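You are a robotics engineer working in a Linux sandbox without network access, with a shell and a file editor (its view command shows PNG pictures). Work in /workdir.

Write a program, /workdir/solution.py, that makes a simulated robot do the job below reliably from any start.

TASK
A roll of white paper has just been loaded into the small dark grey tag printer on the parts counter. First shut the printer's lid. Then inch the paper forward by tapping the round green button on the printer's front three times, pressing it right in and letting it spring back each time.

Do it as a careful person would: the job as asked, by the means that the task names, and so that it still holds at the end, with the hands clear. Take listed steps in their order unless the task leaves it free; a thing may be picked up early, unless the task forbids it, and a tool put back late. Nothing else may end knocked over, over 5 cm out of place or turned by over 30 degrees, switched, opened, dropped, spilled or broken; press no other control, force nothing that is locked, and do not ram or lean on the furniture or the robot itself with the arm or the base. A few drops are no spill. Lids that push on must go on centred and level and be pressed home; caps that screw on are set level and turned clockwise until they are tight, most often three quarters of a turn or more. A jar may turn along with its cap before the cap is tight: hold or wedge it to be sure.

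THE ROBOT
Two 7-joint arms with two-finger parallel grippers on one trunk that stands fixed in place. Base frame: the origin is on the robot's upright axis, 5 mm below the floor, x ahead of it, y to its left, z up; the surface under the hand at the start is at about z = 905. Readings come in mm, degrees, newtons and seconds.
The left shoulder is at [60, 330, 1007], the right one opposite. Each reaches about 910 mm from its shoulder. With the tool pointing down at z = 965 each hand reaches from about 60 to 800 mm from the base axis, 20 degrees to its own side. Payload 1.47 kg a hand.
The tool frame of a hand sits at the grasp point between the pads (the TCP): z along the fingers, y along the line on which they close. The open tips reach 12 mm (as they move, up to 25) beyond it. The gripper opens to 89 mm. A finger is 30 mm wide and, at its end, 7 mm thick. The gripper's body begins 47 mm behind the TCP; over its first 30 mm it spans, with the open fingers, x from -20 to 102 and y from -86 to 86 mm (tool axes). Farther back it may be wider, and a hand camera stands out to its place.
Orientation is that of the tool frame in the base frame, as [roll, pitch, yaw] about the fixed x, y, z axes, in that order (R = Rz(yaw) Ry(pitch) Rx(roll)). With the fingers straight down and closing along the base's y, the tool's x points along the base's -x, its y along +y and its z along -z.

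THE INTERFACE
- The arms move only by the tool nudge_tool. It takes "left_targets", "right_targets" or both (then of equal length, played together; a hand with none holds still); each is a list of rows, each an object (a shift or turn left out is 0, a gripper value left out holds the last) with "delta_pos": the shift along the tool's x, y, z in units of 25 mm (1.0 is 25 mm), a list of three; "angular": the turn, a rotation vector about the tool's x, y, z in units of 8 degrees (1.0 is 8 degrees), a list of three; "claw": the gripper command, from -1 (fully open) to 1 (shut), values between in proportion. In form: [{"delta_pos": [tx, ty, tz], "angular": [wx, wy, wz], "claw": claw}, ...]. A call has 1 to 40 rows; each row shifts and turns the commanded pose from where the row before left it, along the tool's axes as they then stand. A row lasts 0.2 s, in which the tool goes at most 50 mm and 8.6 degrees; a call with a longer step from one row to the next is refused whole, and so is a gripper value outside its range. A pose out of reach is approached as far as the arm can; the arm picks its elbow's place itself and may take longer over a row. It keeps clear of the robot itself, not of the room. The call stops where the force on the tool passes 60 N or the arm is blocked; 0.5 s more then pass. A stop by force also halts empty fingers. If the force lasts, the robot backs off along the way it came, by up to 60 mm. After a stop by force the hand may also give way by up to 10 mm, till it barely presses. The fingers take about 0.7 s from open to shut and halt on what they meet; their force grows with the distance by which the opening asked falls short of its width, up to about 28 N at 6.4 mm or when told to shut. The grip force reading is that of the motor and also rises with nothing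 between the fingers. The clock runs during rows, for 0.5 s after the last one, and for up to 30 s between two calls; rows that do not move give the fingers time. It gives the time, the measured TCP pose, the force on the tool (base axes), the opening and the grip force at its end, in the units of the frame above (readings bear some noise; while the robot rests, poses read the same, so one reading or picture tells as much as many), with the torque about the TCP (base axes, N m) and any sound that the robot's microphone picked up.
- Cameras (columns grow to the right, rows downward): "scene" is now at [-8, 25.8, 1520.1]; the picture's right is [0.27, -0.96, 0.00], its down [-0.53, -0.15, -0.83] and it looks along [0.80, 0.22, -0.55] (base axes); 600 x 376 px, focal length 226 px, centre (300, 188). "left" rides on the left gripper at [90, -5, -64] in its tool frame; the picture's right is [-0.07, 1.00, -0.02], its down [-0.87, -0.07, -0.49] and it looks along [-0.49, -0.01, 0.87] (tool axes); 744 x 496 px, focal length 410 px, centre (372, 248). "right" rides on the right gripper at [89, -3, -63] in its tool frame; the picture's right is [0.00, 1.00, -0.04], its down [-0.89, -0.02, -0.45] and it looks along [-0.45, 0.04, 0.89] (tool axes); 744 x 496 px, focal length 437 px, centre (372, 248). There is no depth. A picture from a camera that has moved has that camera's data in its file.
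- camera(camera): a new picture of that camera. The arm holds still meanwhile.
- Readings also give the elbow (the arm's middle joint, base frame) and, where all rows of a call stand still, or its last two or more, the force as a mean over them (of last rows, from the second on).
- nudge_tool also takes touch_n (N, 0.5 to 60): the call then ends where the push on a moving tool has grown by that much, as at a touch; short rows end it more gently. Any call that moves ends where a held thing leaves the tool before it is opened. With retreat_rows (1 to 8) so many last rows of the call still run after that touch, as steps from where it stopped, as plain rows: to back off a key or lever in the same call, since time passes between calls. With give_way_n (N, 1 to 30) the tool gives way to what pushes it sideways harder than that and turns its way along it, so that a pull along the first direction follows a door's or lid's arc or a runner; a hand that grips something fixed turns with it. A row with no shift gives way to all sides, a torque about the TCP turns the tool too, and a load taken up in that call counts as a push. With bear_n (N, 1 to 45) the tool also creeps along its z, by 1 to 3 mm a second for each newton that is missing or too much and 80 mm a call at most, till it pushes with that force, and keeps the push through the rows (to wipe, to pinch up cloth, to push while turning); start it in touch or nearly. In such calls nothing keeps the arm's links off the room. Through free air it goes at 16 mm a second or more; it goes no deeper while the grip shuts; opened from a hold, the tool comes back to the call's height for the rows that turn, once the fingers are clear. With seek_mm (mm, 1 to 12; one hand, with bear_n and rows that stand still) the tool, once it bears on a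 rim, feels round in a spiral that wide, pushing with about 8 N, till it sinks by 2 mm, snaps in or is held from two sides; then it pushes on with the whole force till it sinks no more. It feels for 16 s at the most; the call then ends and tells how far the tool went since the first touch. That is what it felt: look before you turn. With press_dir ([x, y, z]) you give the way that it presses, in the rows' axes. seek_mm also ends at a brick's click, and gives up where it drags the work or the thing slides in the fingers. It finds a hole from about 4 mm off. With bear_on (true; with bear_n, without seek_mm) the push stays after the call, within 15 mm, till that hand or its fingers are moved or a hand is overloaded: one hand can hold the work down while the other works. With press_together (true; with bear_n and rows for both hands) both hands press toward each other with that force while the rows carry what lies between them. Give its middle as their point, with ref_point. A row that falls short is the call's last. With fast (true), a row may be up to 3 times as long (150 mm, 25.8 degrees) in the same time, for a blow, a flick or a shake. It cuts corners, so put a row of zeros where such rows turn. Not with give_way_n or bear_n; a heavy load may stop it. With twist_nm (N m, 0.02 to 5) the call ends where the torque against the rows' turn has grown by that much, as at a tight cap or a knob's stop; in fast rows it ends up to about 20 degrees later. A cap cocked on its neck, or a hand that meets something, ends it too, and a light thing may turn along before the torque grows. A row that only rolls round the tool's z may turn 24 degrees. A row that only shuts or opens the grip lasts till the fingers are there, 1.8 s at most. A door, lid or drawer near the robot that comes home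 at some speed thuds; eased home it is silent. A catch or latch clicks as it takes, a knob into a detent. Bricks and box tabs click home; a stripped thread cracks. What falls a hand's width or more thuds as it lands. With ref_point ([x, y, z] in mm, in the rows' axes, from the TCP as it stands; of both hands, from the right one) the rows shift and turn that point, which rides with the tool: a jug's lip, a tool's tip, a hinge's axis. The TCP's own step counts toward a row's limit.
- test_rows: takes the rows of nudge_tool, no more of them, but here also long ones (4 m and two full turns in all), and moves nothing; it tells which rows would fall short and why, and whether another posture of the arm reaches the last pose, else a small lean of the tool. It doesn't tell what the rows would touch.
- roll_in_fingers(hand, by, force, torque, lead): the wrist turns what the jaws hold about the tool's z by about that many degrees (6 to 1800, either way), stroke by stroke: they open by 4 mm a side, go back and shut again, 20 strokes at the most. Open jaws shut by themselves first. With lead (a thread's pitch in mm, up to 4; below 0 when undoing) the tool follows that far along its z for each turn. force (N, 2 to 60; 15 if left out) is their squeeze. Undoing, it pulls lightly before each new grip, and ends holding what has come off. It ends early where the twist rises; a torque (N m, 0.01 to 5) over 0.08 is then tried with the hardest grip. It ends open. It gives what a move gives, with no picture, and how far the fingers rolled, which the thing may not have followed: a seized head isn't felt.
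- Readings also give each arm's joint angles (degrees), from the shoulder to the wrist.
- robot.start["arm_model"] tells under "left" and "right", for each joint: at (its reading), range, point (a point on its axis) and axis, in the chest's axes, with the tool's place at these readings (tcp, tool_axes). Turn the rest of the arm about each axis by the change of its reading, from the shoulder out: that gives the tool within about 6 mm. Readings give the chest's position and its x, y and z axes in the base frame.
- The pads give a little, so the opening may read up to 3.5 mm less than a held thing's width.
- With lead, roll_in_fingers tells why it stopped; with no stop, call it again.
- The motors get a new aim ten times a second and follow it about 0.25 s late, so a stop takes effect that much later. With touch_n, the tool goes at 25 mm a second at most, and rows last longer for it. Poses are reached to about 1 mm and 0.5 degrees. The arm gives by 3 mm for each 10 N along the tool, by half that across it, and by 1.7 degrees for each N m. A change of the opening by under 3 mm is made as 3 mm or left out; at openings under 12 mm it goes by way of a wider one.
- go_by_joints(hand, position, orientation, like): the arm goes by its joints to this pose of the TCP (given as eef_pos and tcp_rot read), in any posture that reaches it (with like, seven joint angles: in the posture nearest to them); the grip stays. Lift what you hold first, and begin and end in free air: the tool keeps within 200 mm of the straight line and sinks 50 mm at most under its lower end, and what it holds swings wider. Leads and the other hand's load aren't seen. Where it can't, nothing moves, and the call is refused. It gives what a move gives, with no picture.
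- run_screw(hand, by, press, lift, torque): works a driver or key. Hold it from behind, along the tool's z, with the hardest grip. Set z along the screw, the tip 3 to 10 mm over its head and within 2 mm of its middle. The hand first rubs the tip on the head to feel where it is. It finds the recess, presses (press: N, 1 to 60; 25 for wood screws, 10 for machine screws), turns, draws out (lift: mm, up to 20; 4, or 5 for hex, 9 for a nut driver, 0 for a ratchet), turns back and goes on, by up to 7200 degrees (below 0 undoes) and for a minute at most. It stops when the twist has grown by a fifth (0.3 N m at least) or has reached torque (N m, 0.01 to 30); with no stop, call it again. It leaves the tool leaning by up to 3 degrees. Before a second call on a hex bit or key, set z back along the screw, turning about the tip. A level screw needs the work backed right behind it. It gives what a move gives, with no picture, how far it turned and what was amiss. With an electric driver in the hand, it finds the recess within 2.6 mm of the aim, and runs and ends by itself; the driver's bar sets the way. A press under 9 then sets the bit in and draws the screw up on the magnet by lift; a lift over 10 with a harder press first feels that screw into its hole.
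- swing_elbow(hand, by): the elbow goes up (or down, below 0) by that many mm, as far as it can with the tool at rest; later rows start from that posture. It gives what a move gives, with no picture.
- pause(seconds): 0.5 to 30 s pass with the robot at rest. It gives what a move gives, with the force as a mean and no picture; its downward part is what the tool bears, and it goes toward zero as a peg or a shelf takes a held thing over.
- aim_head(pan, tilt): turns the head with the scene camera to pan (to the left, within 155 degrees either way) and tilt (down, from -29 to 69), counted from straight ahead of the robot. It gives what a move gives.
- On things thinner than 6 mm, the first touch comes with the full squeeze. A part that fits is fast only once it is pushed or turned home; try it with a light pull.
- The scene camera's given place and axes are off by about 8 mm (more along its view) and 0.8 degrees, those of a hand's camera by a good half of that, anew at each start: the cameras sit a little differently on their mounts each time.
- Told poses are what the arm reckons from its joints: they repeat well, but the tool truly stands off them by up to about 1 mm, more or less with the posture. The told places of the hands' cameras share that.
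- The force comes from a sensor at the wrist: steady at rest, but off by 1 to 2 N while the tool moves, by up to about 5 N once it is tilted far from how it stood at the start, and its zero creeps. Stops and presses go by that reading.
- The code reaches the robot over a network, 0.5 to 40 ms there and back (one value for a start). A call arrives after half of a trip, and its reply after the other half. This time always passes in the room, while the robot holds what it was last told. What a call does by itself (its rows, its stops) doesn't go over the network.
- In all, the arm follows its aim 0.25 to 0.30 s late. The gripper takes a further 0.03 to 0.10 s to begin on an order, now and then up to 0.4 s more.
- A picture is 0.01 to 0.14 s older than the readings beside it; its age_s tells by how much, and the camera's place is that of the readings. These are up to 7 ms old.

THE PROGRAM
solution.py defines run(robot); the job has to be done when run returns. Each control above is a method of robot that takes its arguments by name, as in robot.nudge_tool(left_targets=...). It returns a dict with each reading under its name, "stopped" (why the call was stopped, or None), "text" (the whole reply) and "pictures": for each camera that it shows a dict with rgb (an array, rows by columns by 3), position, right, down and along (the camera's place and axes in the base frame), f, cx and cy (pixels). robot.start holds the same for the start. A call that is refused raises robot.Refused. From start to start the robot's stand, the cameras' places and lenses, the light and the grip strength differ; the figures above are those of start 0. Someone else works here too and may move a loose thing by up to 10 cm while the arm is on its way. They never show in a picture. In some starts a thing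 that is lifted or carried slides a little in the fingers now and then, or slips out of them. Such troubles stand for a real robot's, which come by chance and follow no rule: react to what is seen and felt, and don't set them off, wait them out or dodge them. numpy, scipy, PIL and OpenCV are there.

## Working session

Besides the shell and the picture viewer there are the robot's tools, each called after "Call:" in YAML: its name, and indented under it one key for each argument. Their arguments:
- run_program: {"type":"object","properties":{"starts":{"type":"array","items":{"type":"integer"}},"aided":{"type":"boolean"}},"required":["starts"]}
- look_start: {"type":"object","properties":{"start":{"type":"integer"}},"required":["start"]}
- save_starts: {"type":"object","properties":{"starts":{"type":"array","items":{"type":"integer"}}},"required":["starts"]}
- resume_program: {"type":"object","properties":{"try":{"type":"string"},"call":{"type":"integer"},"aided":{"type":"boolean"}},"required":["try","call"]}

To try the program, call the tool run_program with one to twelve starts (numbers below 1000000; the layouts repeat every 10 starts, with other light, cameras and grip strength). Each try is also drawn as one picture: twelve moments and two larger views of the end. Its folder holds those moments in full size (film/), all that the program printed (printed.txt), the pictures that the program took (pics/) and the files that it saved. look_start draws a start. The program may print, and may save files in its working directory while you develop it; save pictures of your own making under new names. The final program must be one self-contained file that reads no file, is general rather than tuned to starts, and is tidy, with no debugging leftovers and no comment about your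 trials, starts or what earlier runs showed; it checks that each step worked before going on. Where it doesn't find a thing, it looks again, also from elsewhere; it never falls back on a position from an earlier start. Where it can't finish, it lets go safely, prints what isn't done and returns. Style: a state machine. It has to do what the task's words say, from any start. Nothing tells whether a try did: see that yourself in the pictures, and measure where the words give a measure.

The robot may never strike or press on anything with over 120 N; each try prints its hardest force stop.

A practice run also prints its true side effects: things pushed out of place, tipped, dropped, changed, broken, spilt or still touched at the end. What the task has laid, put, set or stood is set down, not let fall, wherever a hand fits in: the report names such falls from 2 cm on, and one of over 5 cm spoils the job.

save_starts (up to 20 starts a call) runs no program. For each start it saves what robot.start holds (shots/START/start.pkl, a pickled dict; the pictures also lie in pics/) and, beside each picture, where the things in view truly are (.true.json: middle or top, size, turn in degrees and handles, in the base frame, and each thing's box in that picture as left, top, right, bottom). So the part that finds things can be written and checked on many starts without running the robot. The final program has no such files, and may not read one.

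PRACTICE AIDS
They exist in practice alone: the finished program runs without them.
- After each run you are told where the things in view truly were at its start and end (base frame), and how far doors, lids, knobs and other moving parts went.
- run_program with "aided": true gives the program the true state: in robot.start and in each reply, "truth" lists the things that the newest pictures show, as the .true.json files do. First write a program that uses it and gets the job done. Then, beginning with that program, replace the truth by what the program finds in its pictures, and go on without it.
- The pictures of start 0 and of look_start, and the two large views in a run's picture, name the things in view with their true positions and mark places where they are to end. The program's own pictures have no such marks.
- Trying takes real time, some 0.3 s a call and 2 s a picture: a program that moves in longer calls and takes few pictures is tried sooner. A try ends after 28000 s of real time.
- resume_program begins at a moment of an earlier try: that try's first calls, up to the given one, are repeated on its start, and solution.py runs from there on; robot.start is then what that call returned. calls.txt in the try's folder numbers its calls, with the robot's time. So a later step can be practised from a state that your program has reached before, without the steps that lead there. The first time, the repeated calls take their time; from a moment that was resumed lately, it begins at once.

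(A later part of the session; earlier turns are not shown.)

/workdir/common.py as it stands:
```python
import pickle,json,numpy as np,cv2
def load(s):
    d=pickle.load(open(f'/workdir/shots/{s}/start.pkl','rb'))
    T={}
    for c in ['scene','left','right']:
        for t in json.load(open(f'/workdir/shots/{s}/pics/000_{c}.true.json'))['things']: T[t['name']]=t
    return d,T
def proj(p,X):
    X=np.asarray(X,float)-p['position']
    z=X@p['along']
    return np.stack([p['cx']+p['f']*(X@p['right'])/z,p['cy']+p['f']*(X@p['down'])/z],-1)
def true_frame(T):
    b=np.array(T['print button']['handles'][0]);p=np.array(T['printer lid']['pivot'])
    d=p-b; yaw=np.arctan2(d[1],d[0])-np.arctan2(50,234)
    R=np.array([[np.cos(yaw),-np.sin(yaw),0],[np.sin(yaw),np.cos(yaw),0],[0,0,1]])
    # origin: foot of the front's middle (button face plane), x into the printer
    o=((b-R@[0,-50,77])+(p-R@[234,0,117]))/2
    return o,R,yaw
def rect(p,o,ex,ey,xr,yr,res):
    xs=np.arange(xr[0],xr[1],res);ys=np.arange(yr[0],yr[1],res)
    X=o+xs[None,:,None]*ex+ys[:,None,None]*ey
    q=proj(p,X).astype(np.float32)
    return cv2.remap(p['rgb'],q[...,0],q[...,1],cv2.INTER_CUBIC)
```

View /workdir/mine/z.png

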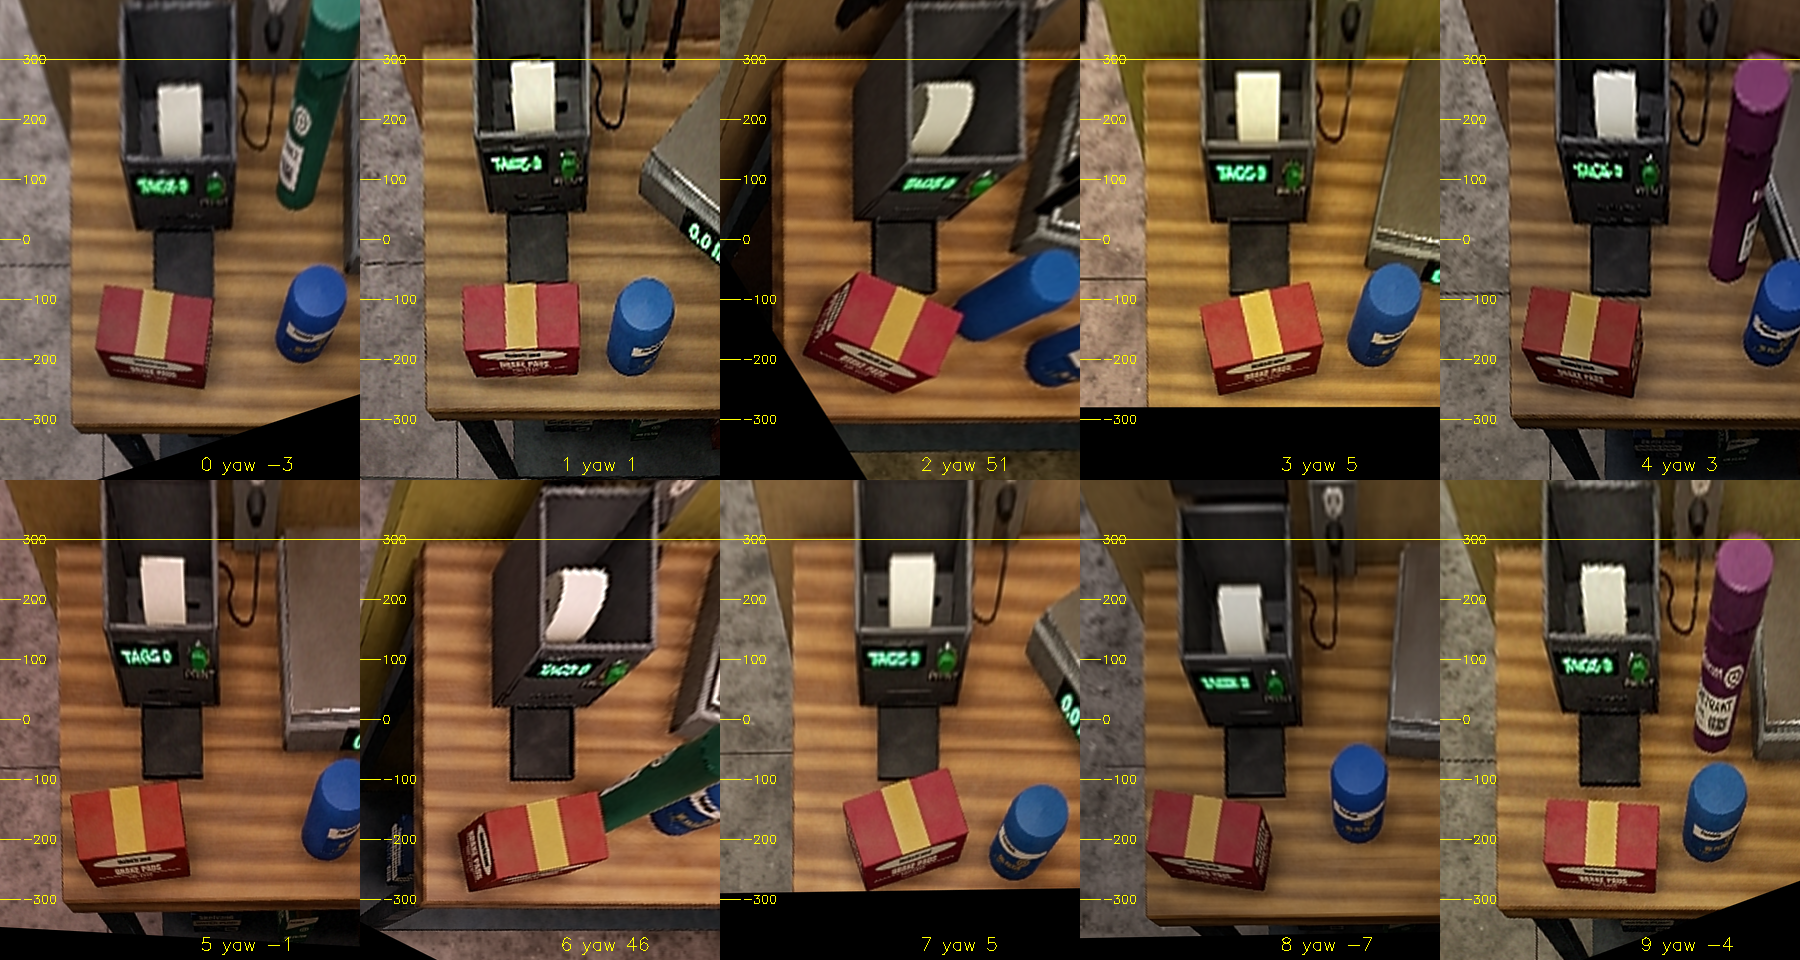

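```bash
cd /workdir && cat > base.py <<'EOF'
import numpy as np, pickle
from scipy.spatial.transform import Rotation as Rot

def unit(v):
    v=np.asarray(v,float); return v/np.linalg.norm(v)
def axes(z,xhint):
    z=unit(z); x=unit(np.asarray(xhint,float)-z*(z@xhint)); return np.column_stack([x,np.cross(z,x),z])
def dirn(az,el):
    az,el=np.radians([az,el]); return np.array([np.cos(az)*np.cos(el),np.sin(az)*np.cos(el),np.sin(el)])
class Bot:
    def __init__(s,robot):
        s.r=robot; s.last=dict(robot.start); s.n=0
    def pose(s,h):
        return np.array(s.last[h+'_eef_pos'],float),Rot.from_euler('xyz',s.last[h+'_tcp_rot'],degrees=True).as_matrix()
    def rows(s,h,poses,step=40,turn=8,claw=None):
        p,R=s.pose(h); out=[]
        for q,Q in poses:
            w=Rot.from_matrix(R.T@Q).as_rotvec(degrees=True)
            n=max(1,int(np.ceil(max(np.linalg.norm(q-p)/step,np.linalg.norm(w)/turn))))
            d=(q-p)/n; dR=Rot.from_rotvec(w/n,degrees=True).as_matrix()
            for i in range(n):
                r={'delta_pos':(R.T@d/25).tolist(),'angular':(w/n/8).tolist()}
                if claw is not None: r['claw']=claw
                out.append(r); R=R@dR
            p=q
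        return out
    def move(s,h,poses,step=40,turn=8,claw=None,quiet=False,**kw):
        rows=s.rows(h,poses,step,turn,claw)
        for i in range(0,len(rows),40):
            o=s.r.nudge_tool(**{h+'_targets':rows[i:i+40]},**kw); s.last.update(o)
            if o['stopped']: break
        if not quiet: print(h,'err',np.round(s.pose(h)[0]-poses[-1][0],1),'J',o[h+'_joint angles'],'F',o[h+'_ft_force'],'gap',o[h+'_finger_gap'],'stop',o['stopped'],o.get('sound'))
        return o
    def snap(s,c,tag=''):
        o=s.r.camera(camera=c); s.n+=1
        pickle.dump({'pic':o['pictures'][c],'truth':o.get('truth'),'pose':{h:s.pose(h) for h in('left','right')}},open(f'v{s.n:02d}_{c}{tag}.pkl','wb'))
        return o
def truth(o):
    t=o['truth']
    if isinstance(t,dict): t=t.get('things',t)
    return {x['name']:x for x in t}
def true_frame(T):
    b=np.array(T['print button']['handles'][0]);p=np.array(T['printer lid']['pivot'])
    d=p-b; yaw=np.arctan2(d[1],d[0])-np.arctan2(50,234)
    R=Rot.from_euler('z',yaw).as_matrix()
    o=((b-R@[0,-50,77])+(p-R@[234,0,117]))/2
    return o,R,yaw
EOF
cat base.py > solution.py; cat >> solution.py <<'EOF'
def run(robot):
    b=Bot(robot)
    print(robot.start['truth'])
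    o,P,yaw=true_frame(truth(robot.start))
    p,R=b.pose('right')
    r=b.move('right',[(np.array([300,-330,1360.]),R)])
    print(r['text']); print(r.keys(), r['pictures'].keys())
    p,R=b.pose('left')
    Z=lambda a:Rot.from_euler('z',a,degrees=True).as_matrix()
    p=np.array([330,60,1350.])
    robot.aim_head(pan=5,tilt=15)
    b.move('left',[(p,R)]); b.snap('scene')
    b.move('left',[(p,R)],claw=1); b.snap('scene'); b.snap('left')
    b.move('left',[(p,Z(95)@R)]); b.snap('scene')
    b.move('left',[(p,Z(150)@R)],claw=-1)
    robot.aim_head(pan=5,tilt=30)
    for pos,az,el in [((-90,60,330),-15,-10),((-150,60,230),-20,-5),((20,170,280),-55,-10)]:
        Q=P@axes(dirn(az,el),[0,0,1])
        t=robot.test_rows(left_targets=b.rows('left',[(o+P@pos,Q)],step=1000,turn=170)); print({k:v for k,v in t.items() if k!='pictures'})
        b.move('left',[(o+P@pos,Q)]); r=b.snap('left'); b.snap('scene')
    print(r['text'])
    t=robot.test_rows(left_targets=b.rows('left',[(o+P@[200,170,280],Q),(o+P@[500,170,280],Q)],step=1000,turn=170)); print({k:v for k,v in t.items() if k!='pictures'})
EOF
```

```text
(no output)
```

Call:
run_program:
  starts: [5]
  aided: true

```text
start 5: the program ran to its end; ended at 16 s after 24 calls; force stops 0; side effects: none; picture: runs/002_start5/film.png
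truly, at the start (base frame, mm): printer lid middle [827.0, 51.0, 1125.0], turned to 89.0 degrees (shut 0.0, open 95.0); print button middle [598.0, 6.0, 973.0], slid to -0.0 (shut 0.0, open 4.0); delivered oil filter middle [387.0, -193.0, 950.0], turned -52.0 degrees; delivered brake pads box middle [368.0, 118.0, 935.0], turned -85.0 degrees; scale pan middle [674.0, -273.0, 953.0], slid to -0.0 (shut 0.0, open 3.0)
truly, at the end (base frame, mm): printer lid middle [827.0, 51.0, 1125.0], turned to 89.0 degrees (shut 0.0, open 95.0); print button middle [598.0, 6.0, 973.0], slid to -0.0 (shut 0.0, open 4.0); roll of tag paper middle [723.0, 54.0, 943.0], turned -91.0 degrees; tag printer middle [658.0, 55.0, 950.0], turned -91.0 degrees; delivered brake pads box middle [368.0, 118.0, 935.0], turned -85.0 degrees; tag printer's cord middle [803.0, -40.0, 912.0]; delivered oil filter middle [387.0, -193.0, 950.0], turned -52.0 degrees
truly, parts that move: printer lid turns from 0 (shut) to 95 (open) degrees: 89 at the start, 89 to 89 on the way, 89 at the end; print button slides from 0 (shut) to 4 (open) mm: -0 at the start, -0 to -0 on the way, -0 at the end; scale pan slides from 0 (shut) to 3 (open) mm: -0 at the start, -0 to -0 on the way, -0 at the end
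'slides', 'axis': [1.0, -0.02, 0.0], 'now': -0.0, 'shut_open': [0.0, 4.0]}, {'name': 'delivered brake pads box', 'centre': [368.0, 118.0, 935.0], 'size': [158.0, 96.0, 79.0], 'yaw': -85.0, 'tilt': 0, 'foot_top_z': [895.0, 974.0]}, {'name': 'tag printer', 'centre': [658.0, 55.0, 950.0], 'size': [160.0, 340.0, 110.0], 'yaw': -91.0, 'tilt': 0, 'foot_top_z': [895.0, 1005.0]}, {'name': 'roll of tag paper', 'centre': [723.0, 54.0, 943.0], 'size': [60.0, 80.0, 80.0], 'yaw': -91.0, 'tilt': 8, 'foot_top_z': [898.0, 988.0]}, {'name': 'delivered oil filter', 'centre': [387.0, -193.0, 950.0], 'size': [86.0, 84.0, 110.0], 'yaw': -52.0, 'tilt': 0, 'foot_top_z': [895.0, 1005.0]}, {'name': "tag printer's cord", 'centre': [803.0, -40.0, 912.0], 'corners': [[861.0, 20.0, 904.0], [832.0, 51.0, 925.0], [737.0, -79.0, 904.0], [808.0, -88.0, 951.0]], 'top_z': 951.0}]}
left err [ 0.7 -0.6 -0.9] J [121.5, -33.9, -121.0, 90.5, -118.5, -50.4, 75.8] F [-0.2, -0.5, 0.2] gap 88.7 stop None None
taken
{'stopped': None, 'text': 'left hand would fall short: row 1, 2 (row 1: the arm is stretched; short by 73.0 mm and 0.0 degrees; no clear posture reaches the last pose from here)', 'left hand would fall short': 'row 1, 2 (row 1: the arm is stretched; short by 73.0 mm and 0.0 degrees; no clear posture reaches the last pose from here)', 'truth': [{'name': 'printer lid', 'centre': [827.0, 51.0, 1125.0], 'handles': [[826.0, 51.0, 1243.0]], 'moves': 'turns', 'axis': [0.02, 1.0, 0.0], 'pivot': [828.0, 51.0, 1013.0], 'now': 89.0, 'shut_open': [0.0, 95.0]}, {'name': 'print button', 'centre': [598.0, 6.0, 973.0], 'handles': [[593.0, 6.0, 973.0]], 'moves': 'slides', 'axis': [1.0, -0.02, 0.0], 'now': -0.0, 'shut_open': [0.0, 4.0]}, {'name': 'roll of tag paper', 'centre': [723.0, 54.0, 943.0], 'size': [60.0, 80.0, 80.0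], 'yaw': -91.0, 'tilt': 8, 'foot_top_z': [898.0, 988.0]}, {'name': 'tag printer', 'centre': [658.0, 55.0, 950.0], 'size': [160.0, 340.0, 110.0], 'yaw': -91.0, 'tilt': 0, 'foot_top_z': [895.0, 1005.0]}, {'name': 'delivered brake pads box', 'centre': [368.0, 118.0, 935.0], 'size': [158.0, 96.0, 79.0], 'yaw': -85.0, 'tilt': 0, 'foot_top_z': [895.0, 974.0]}, {'name': "tag printer's cord", 'centre': [803.0, -40.0, 912.0], 'corners': [[861.0, 20.0, 904.0], [832.0, 51.0, 925.0], [737.0, -79.0, 904.0], [808.0, -88.0, 951.0]], 'top_z': 951.0}, {'name': 'delivered oil filter', 'centre': [387.0, -193.0, 950.0], 'size': [86.0, 84.0, 110.0], 'yaw': -52.0, 'tilt': 0, 'foot_top_z': [895.0, 1005.0]}]}
```

```bash
cd /workdir; ls runs runs/002_start5 runs/002_start5/*/; cut -c1-400 runs/002_start5/printed.txt; cut -c1-150 runs/002_start5/calls.txt
```

```text
runs:
002_start5

runs/002_start5:
calls.txt
film
film.png
pics
printed.txt
solution.py
v01_scene.pkl
v02_scene.pkl
v03_left.pkl
v04_scene.pkl
v05_left.pkl
v06_scene.pkl
v07_left.pkl
v08_scene.pkl
v09_left.pkl
v10_scene.pkl

runs/002_start5/film/:
00_0s.png
01_4s.png
02_4s.png
03_5s.png
04_6s.png
05_13s.png
06_13s.png
07_13s.png
08_14s.png
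09_16s.png
10_16s.png
11_16s.png

runs/002_start5/pics/:
000_left.json
000_left.png
000_right.json
000_right.png
000_scene.json
000_scene.png
004_scene.json
004_scene.png
006_scene.json
006_scene.png
007_left.json
007_left.png
009_scene.json
009_scene.png
015_left.json
015_left.png
016_scene.json
016_scene.png
019_left.json
019_left.png
020_scene.json
020_scene.png
023_left.json
023_left.png
024_scene.json
024_scene.png
[{'name': 'printer lid', 'centre': [827.0, 51.0, 1125.0], 'handles': [[826.0, 51.0, 1243.0]], 'moves': 'turns', 'axis': [0.02, 1.0, 0.0], 'pivot': [828.0, 51.0, 1013.0], 'now': 89.0, 'shut_open': [0.0, 95.0]}, {'name': 'print button', 'centre': [598.0, 6.0, 973.0], 'handles': [[593.0, 6.0, 973.0]], 'moves': 'slides', 'axis': [1.0, -0.02, 0.0], 'now': -0.0, 'shut_open': [0.0, 4.0]}, {'name': 'deliv
right err [ 0.2 -0.2  0. ] J [-65.0, -18.8, 34.3, 55.1, 16.2, 139.3, 160.5] F [0.1, -0.2, -0.2] gap 88.7 stop None None
time_s: 1.4
left_eef_pos: [289.4, 137.2, 1351.8]
left_tcp_rot: [-179.8, 0.0, 180.0]
left_ft_force: [0.3, 0.0, 0.0]
left_moment: [0.0, 0.04, 0.0]
left_finger_gap: 88.7
left_grip_force: 0.1
left_joint angles: [32.1, -3.7, 6.9, 49.1, 0.8, 134.5, -140.5]
left_elbow: [84.9, 307.1, 1302.9]
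right_eef_pos: [300.2, -330.2, 1360.0]
right_tcp_rot: [180.0, 0.1, 179.9]
right_ft_force: [0.1, -0.2, -0.2]
right_moment: [0.04, 0.01, 0.01]
right_finger_gap: 88.7
right_grip_force: 0.1
right_joint angles: [-65.0, -18.8, 34.3, 55.1, 16.2, 139.3, 160.5]
right_elbow: [64.0, -269.0, 1297.9]
right joints allow a turn about the tool's z of: [40.0, -360.0]
chest position: [-0.0, 0.0, 1007.0]
chest axes: [[1.0, 0.0, 0.0], [0.0, 1.0, -0.0001], [0.0, 0.0001, 1.0]]
head pan, tilt: [-4.3, 36.5]
dict_keys(['stopped', 'text', 'time_s', 'left_eef_pos', 'left_tcp_rot', 'left_ft_force', 'left_moment', 'left_finger_gap', 'left_grip_force', 'left_joint angles', 'left_elbow', 'right_eef_pos', 'right_tcp_rot', 'right_ft_force', 'right_moment', 'right_finger_gap', 'right_grip_force', 'right_joint angles', 'right_elbow', "right joints allow a turn about the tool's z of", 'chest position', 'chest ax
left err [-16.7  31.7  -0.4] J [37.3, 12.6, 10.8, 26.6, -3.6, 140.7, -135.0] F [0.3, -0.3, 0.1] gap 88.7 stop None None
left err [-14.8  28.1  -1.3] J [39.2, 16.7, 10.7, 19.6, -5.0, 143.4, -134.6] F [0.3, 0.1, -0.1] gap 0.0 stop None None
left err [-13.4  23.9  -3.4] J [39.7, 15.1, 8.8, 23.3, -3.7, 141.4, -118.9] F [0.3, -0.2, 0.1] gap 0.0 stop None None
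left err [-11.8  20.6  -4.9] J [41.9, 13.8, 4.2, 26.1, -1.7, 139.7, -95.6] F [0.5, 0.2, 0.0] gap 88.7 stop None None
{'stopped': None, 'text': 'every row is in reach', 'every row is in reach': '', 'truth': [{'name': 'printer lid', 'centre': [827.0, 51.0, 1125.0], 'handles': [[826.0, 51.0, 1243.0]], 'moves': 'turns', 'axis': [0.02, 1.0, 0.0], 'pivot': [828.0, 51.0, 1013.0], 'now': 89.0, 'shut_open': [0.0, 95.0]}, {'name': 'print button', 'centre': [598.0, 6.0, 973.0], 'handles': [[593.0, 6.0, 973.0]], 'moves': 's
left err [ 0.3 -0.4 -0.2] J [8.1, -29.8, 27.0, 143.9, 43.7, -18.4, -26.2] F [-0.3, -0.7, -0.1] gap 88.7 stop None None
{'stopped': None, 'text': 'every row is in reach', 'every row is in reach': '', 'truth': [{'name': 'printer lid', 'centre': [827.0, 51.0, 1125.0], 'handles': [[826.0, 51.0, 1243.0]], 'moves': 'turns', 'axis': [0.02, 1.0, 0.0], 'pivot': [828.0, 51.0, 1013.0], 'now': 89.0, 'shut_open': [0.0, 95.0]}, {'name': 'print button', 'centre': [598.0, 6.0, 973.0], 'handles': [[593.0, 6.0, 973.0]], 'moves': 's
left err [-0.4 -0.8  1.3] J [30.3, -25.8, 12.3, 166.5, 27.4, -47.2, -11.8] F [-0.5, -0.4, 0.1] gap 88.7 stop None None
{'stopped': None, 'text': 'every row is in reach', 'every row is in reach': '', 'truth': [{'name': 'printer lid', 'centre': [827.0, 51.0, 1125.0], 'handles': [[826.0, 51.0, 1243.0]], 'moves': 'turns', 'axis': [0.02, 1.0, 0.0], 'pivot': [828.0, 51.0, 1013.0], 'now': 89.0, 'shut_open': [0.0, 95.0]}, {'name': 'print button', 'centre': [598.0, 6.0, 973.0], 'handles': [[593.0, 6.0, 973.0]], 'moves': 's
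left err [ 0.7 -0.6 -0.9] J [121.5, -33.9, -121.0, 90.5, -118.5, -50.4, 75.8] F [-0.2, -0.5, 0.2] gap 88.7 stop None None
taken
{'stopped': None, 'text': 'left hand would fall short: row 1, 2 (row 1: the arm is stretched; short by 73.0 mm and 0.0 degrees; no clear posture reaches the last pose from here)', 'left hand would fall short': 'row 1, 2 (row 1: the arm is stretched; short by 73.0 mm and 0.0 degrees; no clear posture reaches the last pose from here)', 'truth': [{'name': 'printer lid', 'centre': [827.0, 51.0, 1125.0
1 1.4 s nudge_tool
2 2.7 s aim_head
3 3.6 s nudge_tool
4 3.7 s camera
5 5.0 s nudge_tool
6 5.0 s camera
7 5.0 s camera
8 6.2 s nudge_tool
9 6.2 s camera
10 7.6 s nudge_tool
11 8.8 s aim_head
12 8.8 s test_rows
13 13.0 s nudge_tool
14 13.1 s camera
15 13.1 s camera
16 13.1 s test_rows
17 14.3 s nudge_tool
18 14.3 s camera
19 14.4 s camera
20 14.4 s test_rows
21 16.2 s nudge_tool
22 16.2 s camera
23 16.2 s camera
24 16.2 s test_rows
```

View /workdir/runs/002_start5/film.png

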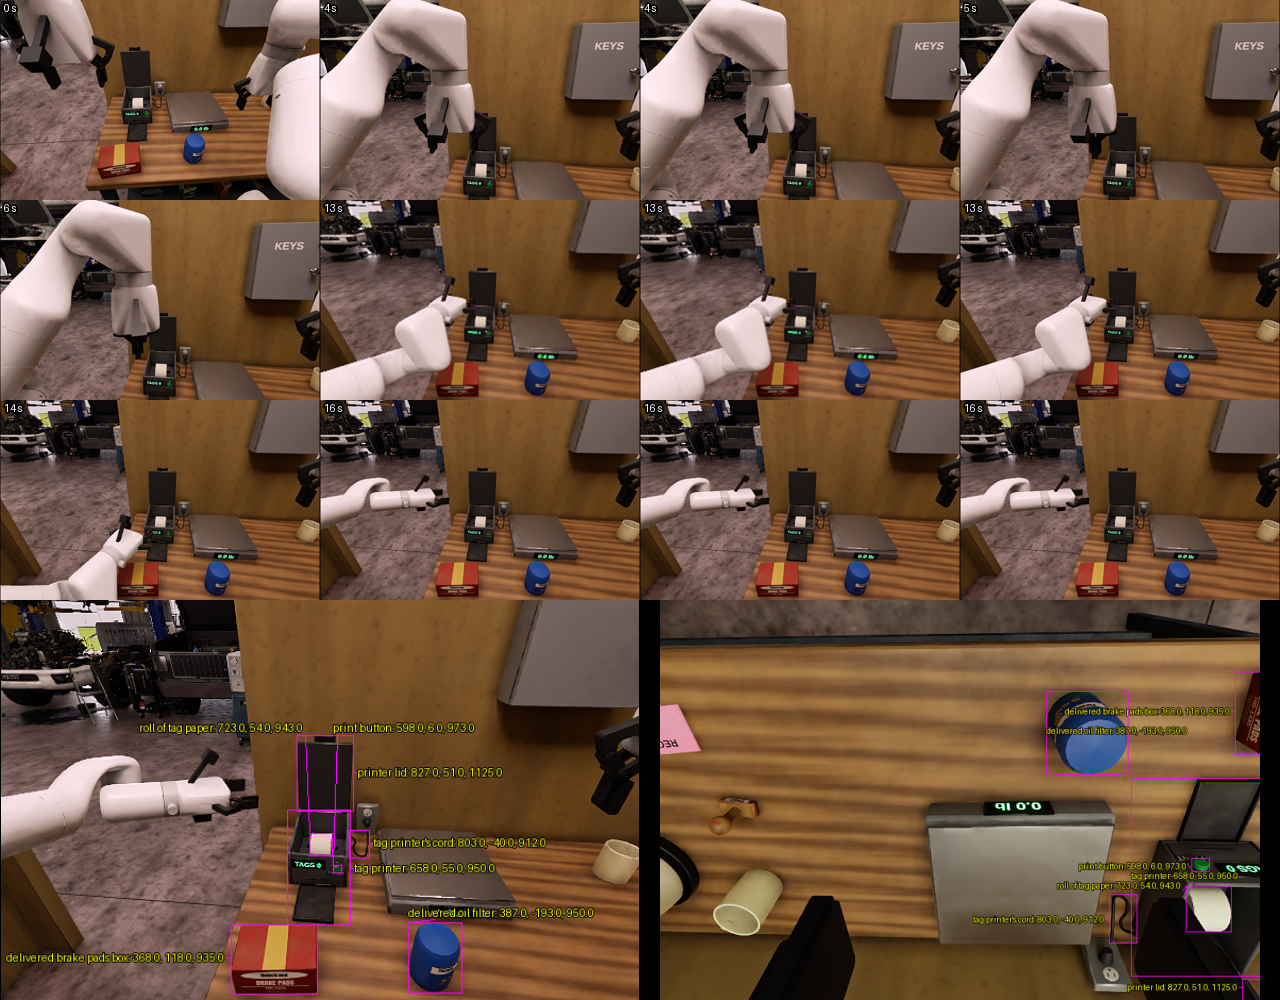

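```bash
cd /workdir && python3 -c "
from common import *
d='runs/002_start5/'
L=lambda n:pickle.load(open(d+n+'.pkl','rb'))['pic']['rgb']
g=lambda im:(255*(im/255.)**0.65).astype(np.uint8)
a=[g(L(n)[::-1,::-1]) for n in ['v03_left','v05_left','v07_left','v09_left']]
b=[cv2.resize(g(L(n)[120:310,180:370]),(496,496),interpolation=cv2.INTER_CUBIC) for n in ['v01_scene','v02_scene','v04_scene']]
cv2.imwrite('mine/z.png',np.vstack([np.hstack(a[:2]),np.hstack(a[2:]),np.hstack(b)])[...,::-1])
"
```

```text
(no output)
```

View /workdir/mine/z.png

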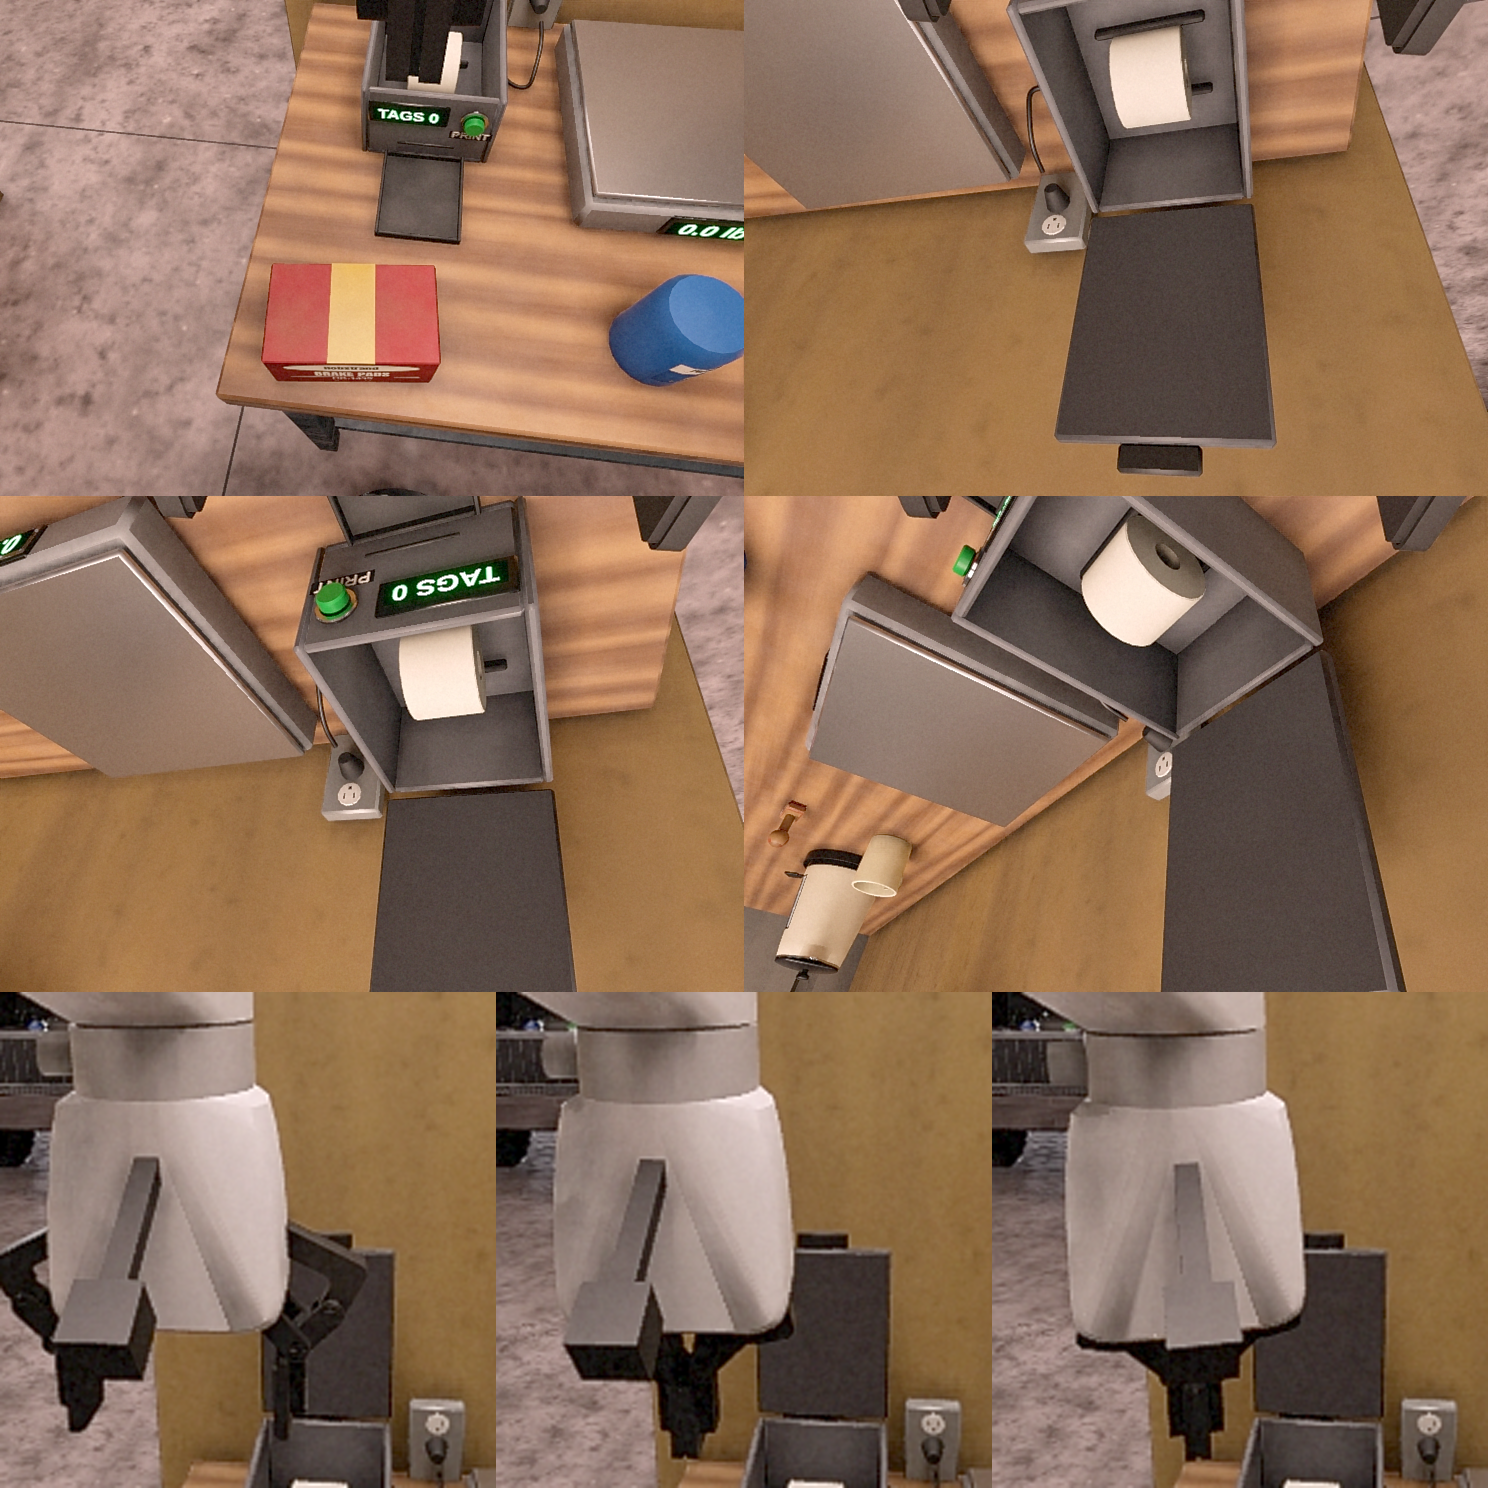

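```bash
cd /workdir && sed -i 's/o=((b-R@\[0,-50,77\])+(p-R@\[234,0,117\]))\/2/o=((b-R@[-14,-50,77.5])+(p-R@[220,0,117.5]))\/2/' common.py base.py && cat > ov.py <<'EOF'
from common import *
import itertools
def box(a,b):
    c=[np.array([x,y,z],float) for x in (a[0],b[0]) for y in (a[1],b[1]) for z in (a[2],b[2])]
    return [(p,q) for p,q in itertools.combinations(c,2) if (p!=q).sum()==1]
def lidpt(p,ang):
    a=np.radians(ang);return np.array([220-p[0]*np.cos(a)+p[2]*np.sin(a),p[1],117.5+p[0]*np.sin(a)+p[2]*np.cos(a)])
def model(ang):
    E=box((0,-80,0),(220,80,110))+box((-120,-50,0),(0,50,8))
    E+=[(lidpt(p,ang),lidpt(q,ang)) for p,q in box((0,-80,-6),(220,80,6))+box((220,-30,-3),(240,30,7))]
    t=np.linspace(0,2*np.pi,17)
    for u in(-14,):
        c=np.stack([u+0*t,-50+11*np.cos(t),77.5+11*np.sin(t)],1);E+=list(zip(c[:-1],c[1:]))
    E+=box((-1,-20,63),(0,70,93))
    return E
def draw(p,o,R,ang,k=2):
    im=cv2.resize((255*(p['rgb']/255.)**0.65).astype(np.uint8),None,fx=k,fy=k,interpolation=cv2.INTER_CUBIC)
    for a,b in model(ang):
        q=(proj(p,[o+R@a,o+R@b])*k-0.5)*16
        cv2.line(im,tuple(q[0].astype(int)),tuple(q[1].astype(int)),(0,255,255),1,cv2.LINE_AA,4)
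    return im
if __name__=='__main__':
    d,T=load(5);o,R,yaw=true_frame(T)
    L=lambda n:pickle.load(open('runs/002_start5/'+n+'.pkl','rb'))['pic']
    a=[draw(L(n),o,R,89)[:,x:x+w] for n,x,w in [('v05_left',380,560),('v07_left',320,620),('v09_left',130,1000)]]
    cv2.imwrite('mine/z.png',np.hstack(a)[...,::-1])
EOF
python3 ov.py
```

```text
(no output)
```

View /workdir/mine/z.png

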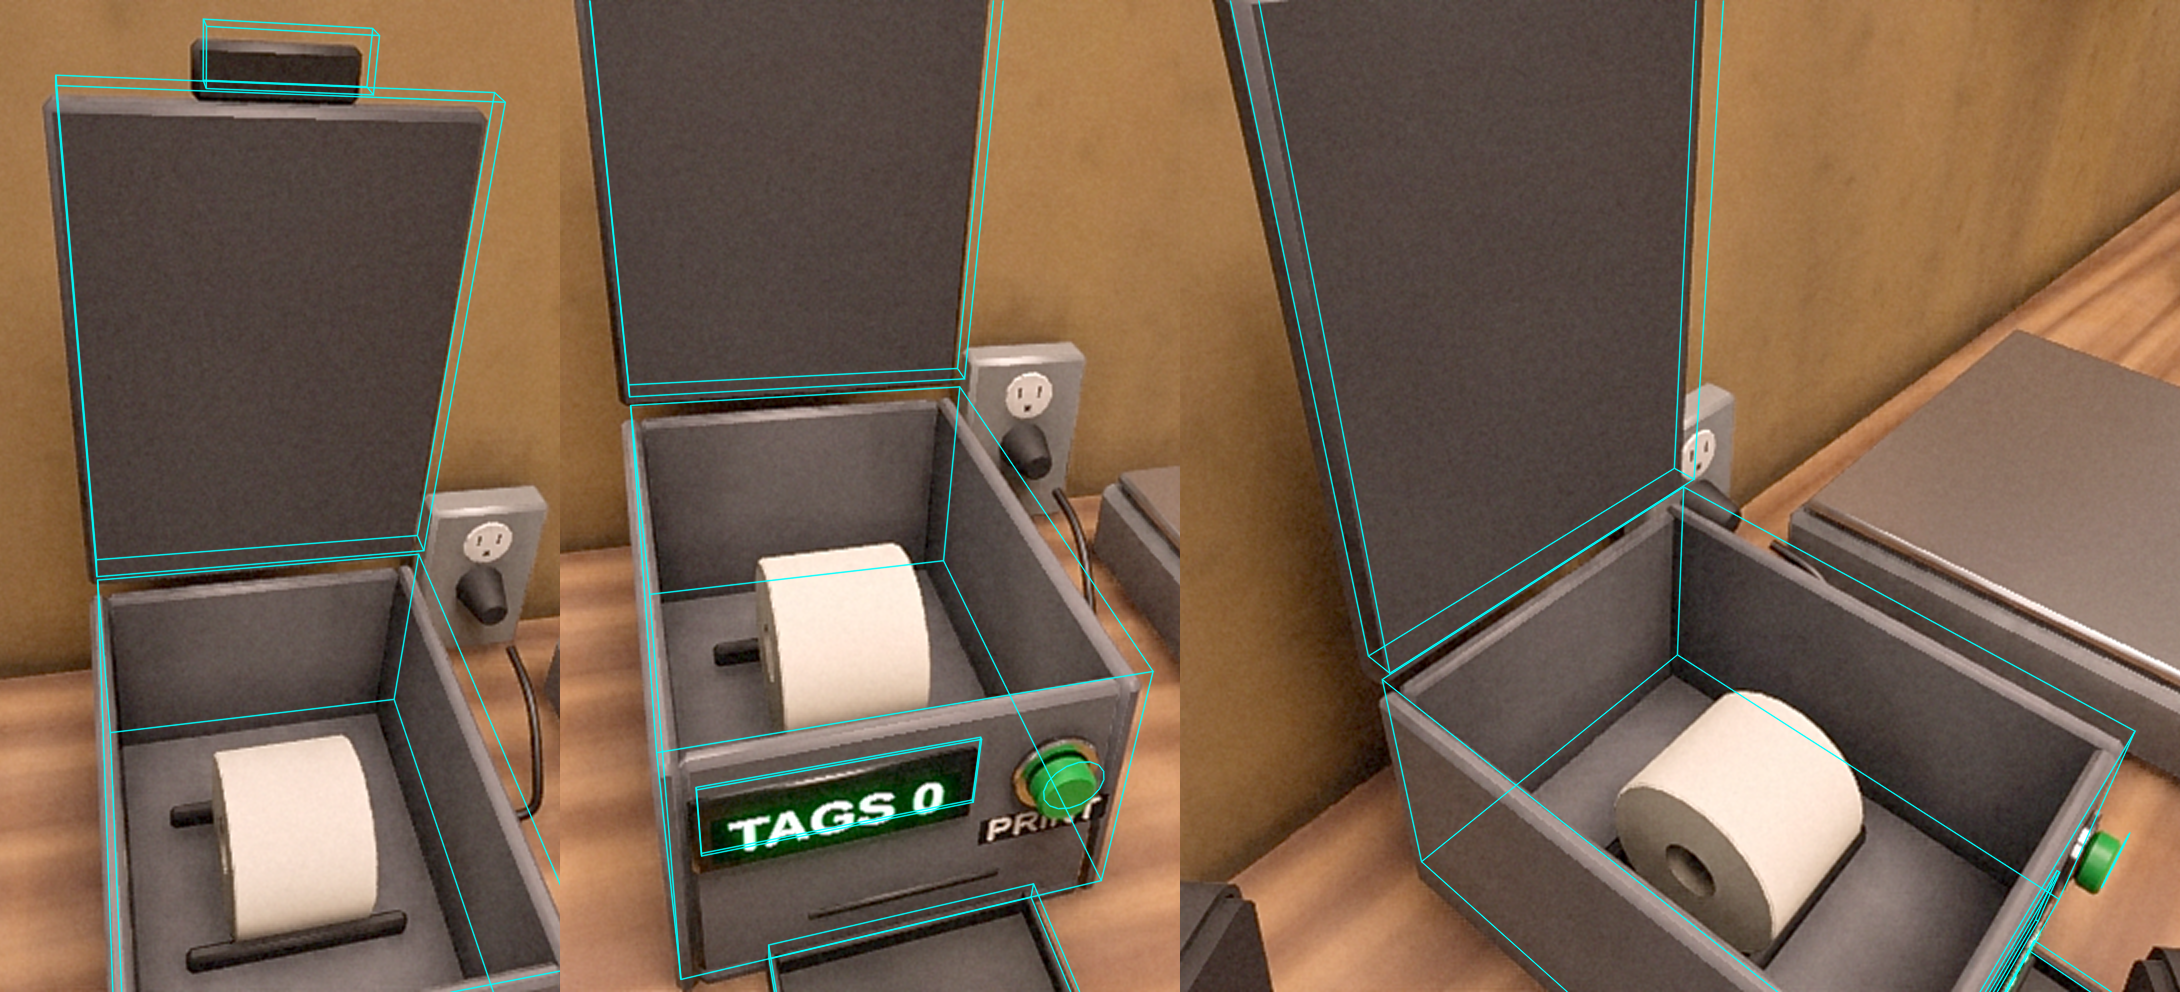

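```bash
cd /workdir && cat >> base.py <<'EOF'
def lidframe(ang):
    a=np.radians(ang)
    return np.array([220,0,117.5]),np.column_stack([[-np.cos(a),0,np.sin(a)],[0,1,0],[np.sin(a),0,np.cos(a)]])
def lidpt(ang,p):
    h,L=lidframe(ang); return h+L@np.asarray(p,float)
Z=lambda a:Rot.from_euler('z',a,degrees=True).as_matrix()
Y=lambda a:Rot.from_euler('y',a,degrees=True).as_matrix()
def extra(o):
    skip=('time_s','left_','right_','chest','head')
    return [l for l in o['text'].split('\n') if not l.startswith(skip)]
EOF
cat base.py > solution.py; cat >> solution.py <<'EOF'
def run(robot):
    b=Bot(robot)
    T=truth(robot.start);o,P,yaw=true_frame(T);ang=T['printer lid']['now']
    W=lambda p,R:(o+P@np.asarray(p,float),P@R)
    def rep(r,tag):
        p,R=b.pose('left');t=truth(r)
        print(tag,'tcp',np.round((p-o)@P,1),'F',np.round(np.array(r['left_ft_force'])@P,1),'lid',t.get('printer lid',{}).get('now'),'btn',t.get('print button',{}).get('now'),'elbow',r['left_elbow'],extra(r))
    p,R=b.pose('right')
    b.move('right',[(np.array([300,-330,1360.]),R)])
    robot.aim_head(pan=5,tilt=30)
    b.move('left',[W((-160,30,370),axes(dirn(0,-65),[-1,0,0]))]); b.snap('left')
    p,R=b.pose('left')
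    mid=np.array([450,230,1280.])
    hz=np.degrees(yaw)-55
    b.move('left',[((p+mid)/2,axes([0,0,-1.],dirn(-100,0))),(mid,axes(dirn(hz,-70),dirn(hz,0)))])
    Q=axes(dirn(-55,-20),[0,0,1])
    b.move('left',[W((-10,200,340),Q)]); b.snap('left'); b.snap('scene')
    r=b.move('left',[W((200,130,270),Q)],claw=1)
    Q2=axes(dirn(-30,-15),[0,0,1])
    r=b.move('left',[W((220,130,270),Q2)],claw=1)
    r=b.move('left',[W((300,130,270),Q2)],step=2,touch_n=3); rep(r,'wall')
    r=b.move('left',[W((150,160,270),Q)],claw=-0.35)
    gap=60
    def hook(a,depth,clear,rr=160):
        Rr=Y(a-90)@Q
        E=lidpt(a,(rr,80,6)); n=Rr[:,1]*np.sign(Q[0,1])
        return W(E+Rr[:,2]*(depth-20)+n*(clear-gap/2),Rr)
    r=b.move('left',[hook(ang,-40,7)]); b.snap('left')
    r=b.move('left',[hook(ang,25,7)],step=5,touch_n=5); rep(r,'in'); b.snap('left'); b.snap('scene')
    for a in [85,80,70,60,50,40,30]:
        r=b.move('left',[hook(a,28,0)],step=8); rep(r,f'a{a}')
        if a in (70,50,30): b.snap('scene')
    r=b.move('left',[hook(40,28,0)],step=8); rep(r,f'a{a}')
    r=robot.pause(seconds=3); rep(r,'pause')
EOF
```

```text
(no output)
```

Call:
run_program:
  starts: [0]
  aided: true

```text
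start 0: the program ran to its end; ended at 44 s after 29 calls; force stops 0; side effects: printer lid is still touched; picture: runs/003_start0/film.png
truly, at the start (base frame, mm): printer lid middle [771.0, 32.0, 1134.0], turned to 95.0 degrees (shut 0.0, open 95.0); print button middle [530.0, -6.0, 982.0], slid to -0.0 (shut 0.0, open 4.0); brake cleaner can cap middle [600.0, -145.0, 1096.0], turned 173.0 degrees; delivered oil filter middle [356.0, -141.0, 960.0], turned -90.0 degrees; delivered brake pads box middle [341.0, 91.0, 945.0], turned -101.0 degrees
truly, at the end (base frame, mm): printer lid middle [668.0, 37.0, 1085.0], turned to 33.6 degrees (shut 0.0, open 95.0); print button middle [530.0, -6.0, 982.0], slid to -0.0 (shut 0.0, open 4.0); roll of tag paper middle [656.0, 38.0, 953.0], turned -93.0 degrees; tag printer middle [591.0, 41.0, 960.0], turned -93.0 degrees; brake cleaner can cap middle [600.0, -145.0, 1096.0], turned 173.0 degrees; tag printer's cord middle [733.0, -57.0, 921.0]; brake cleaner can middle [600.0, -145.0, 1003.0], turned 173.0 degrees; delivered brake pads box middle [341.0, 91.0, 945.0], turned -101.0 degrees; delivered oil filter middle [356.0, -141.0, 960.0], turned -90.0 degrees
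truly, parts that move: printer lid turns from 0 (shut) to 95 (open) degrees: 95 at the start, 30.4 to 95 on the way, 33.6 at the end; print button slides from 0 (shut) to 4 (open) mm: -0 at the start, -0 to -0 on the way, -0 at the end
 -0.2, 0.8] gap 60.1 stop None None
in tcp [223.6  62.2 274.6] F [ 1.1 -0.1  0.8] lid 95.0 btn -0.0 elbow [235.9, 275.9, 1241.1] ["left joints allow a turn about the tool's z of: [90.0, -250.0]"]
left err [0.3 1.3 0.5] J [26.9, 18.7, -21.2, 87.4, 87.1, 49.1, -99.4] F [2.3, 2.1, 1.1] gap 60.5 stop None None
a85 tcp [192.3  58.  273.4] F [2.2 2.2 1.1] lid 86.3 btn -0.0 elbow [194.1, 284.2, 1269.0] ["left joints allow a turn about the tool's z of: [70.0, -270.0]"]
left err [-0.8 -1.  -0.5] J [27.7, 15.2, -20.1, 93.1, 91.7, 46.5, -108.6] F [2.2, 1.6, 1.5] gap 60.5 stop None None
a80 tcp [177.9  55.6 269.4] F [2.1 1.7 1.5] lid 80.3 btn -0.0 elbow [179.0, 287.9, 1276.9] ["left joints allow a turn about the tool's z of: [60.0, -280.0]"]
left err [0.9 0.1 0.3] J [27.6, 10.1, -18.5, 102.7, 104.4, 46.0, -129.9] F [2.5, -0.1, 0.8] gap 60.1 stop None None
a70 tcp [153.7  56.8 260.7] F [2.5 0.  0.8] lid 71.0 btn -0.0 elbow [157.2, 298.0, 1286.8] ["left joints allow a turn about the tool's z of: [40.0, -300.0]"]
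left err [-0.2 -0.   0.1] J [27.3, 6.5, -17.9, 111.7, 116.3, 50.3, -150.3] F [2.0, 0.5, 1.1] gap 60.5 stop None None
a60 tcp [128.8  56.6 246.7] F [2.  0.6 1.1] lid 60.5 btn -0.0 elbow [141.0, 306.0, 1292.1] ["left joints allow a turn about the tool's z of: [20.0, -320.0]"]
left err [-0.3  0.7 -0.2] J [26.7, 5.1, -18.0, 119.1, 124.6, 57.8, -167.6] F [1.8, -0.3, 1.3] gap 60.1 stop None None
a50 tcp [107.7  57.3 228.6] F [ 1.8 -0.2  1.3] lid 50.4 btn -0.0 elbow [134.9, 309.8, 1294.0] ["left joints allow a turn about the tool's z of: [0.0, -340.0]"]
left err [ 0.1 -0.1  0.3] J [84.8, 41.2, -87.5, 128.7, 150.8, 92.1, -159.2] F [2.3, 0.1, 1.6] gap 60.1 stop None None
a40 tcp [ 90.5  56.5 208. ] F [2.3 0.2 1.6] lid 40.8 btn -0.0 elbow [130.0, 140.8, 1226.1] ["left joints allow a turn about the tool's z of: [40.0, -350.0]"]
left err [-0.6  0.4 -0.7] J [79.9, 43.1, -80.5, 132.2, 157.7, 102.4, -171.3] F [2.3, -0.1, 0.9] gap 60.1 stop None None
a30 tcp [ 76.   57.  183.1] F [2.3 0.  0.9] lid 30.4 btn -0.0 elbow [146.9, 135.9, 1214.9] ["left joints allow a turn about the tool's z of: [20.0, -360.0]"]
left err [ 0.8 -0.4 -0.3] J [84.8, 40.6, -87.2, 128.7, 150.6, 91.6, -160.1] F [1.6, 0.1, -1.5] gap 60.5 stop None None
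a30 tcp [ 91.2  56.2 207.4] F [ 1.6  0.2 -1.5] lid 33.4 btn -0.0 elbow [130.0, 142.9, 1227.8] ["left joints allow a turn about the tool's z of: [40.0, -350.0]"]
pause tcp [ 91.2  56.2 207.4] F [ 1.5 -0.3 -0.5] lid 33.6 btn -0.0 elbow [130.0, 142.9, 1227.8] []
```

```bash
cd /workdir; cut -c1-250 runs/003_start0/printed.txt | head -12
```

```text
right err [-0.5 -0.5 -0.1] J [34.1, -14.5, -20.5, 56.1, -7.2, 137.3, -171.0] F [-0.3, 0.2, 0.0] gap 88.9 stop None None
left err [-0.4  0.4 -0.3] J [38.4, -19.7, 6.6, 92.5, -14.1, 88.5, -139.6] F [0.3, 0.1, 0.0] gap 88.9 stop None None
left err [ 0.4 -0.1  0.4] J [13.8, -14.9, -7.1, 84.7, 13.9, 96.6, -47.8] F [-0.5, -0.1, 0.4] gap 88.9 stop None None
left err [-0.2 -0.4 -0.5] J [20.8, -23.0, -25.6, 119.0, 61.8, 58.3, -87.3] F [0.9, 0.4, 1.2] gap 88.9 stop None None
left err [-0.4  1.2  0.1] J [21.0, 21.4, -26.1, 83.0, 82.9, 60.9, -93.0] F [1.1, 0.1, 0.7] gap 0.0 stop None None
left err [-0.6 -1.  -0.8] J [31.1, 16.5, -22.7, 91.8, 97.9, 24.6, -98.6] F [1.2, 0.0, 0.5] gap 0.0 stop None None
left err [-36.2   2.4  -0.3] J [30.2, 26.3, -26.3, 80.3, 96.2, 28.5, -92.1] F [1.6, -0.2, 0.5] gap 0.0 stop stopped in row 25 (left hand): the force on the tool changed by as much as was asked; the commanded pose now lies on the row's line, as far al
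wall tcp [263.7 130.7 269.7] F [ 1.6 -0.1  0.5] lid 95.0 btn -0.0 elbow [221.0, 262.8, 1249.1] ["left joints allow a turn about the tool's z of: [80.0, -260.0]", "stopped in row 25 (left hand): the force on the tool changed by as much as was asked; t
left err [-0.2 -0.6  0.2] J [22.4, 11.1, -28.1, 95.8, 80.6, 61.1, -96.7] F [0.8, 0.3, 0.9] gap 60.1 stop None None
left err [0.  0.2 1.2] J [22.6, 20.7, -26.7, 78.6, 77.2, 62.4, -82.0] F [0.8, -0.4, 1.1] gap 60.1 stop None None
left err [-0.2 -0.7 -1.5] J [23.7, 28.8, -23.9, 71.3, 79.1, 58.1, -80.1] F [1.1, -0.2, 0.8] gap 60.1 stop None None
in tcp [223.6  62.2 274.6] F [ 1.1 -0.1  0.8] lid 95.0 btn -0.0 elbow [235.9, 275.9, 1241.1] ["left joints allow a turn about the tool's z of: [90.0, -250.0]"]
```

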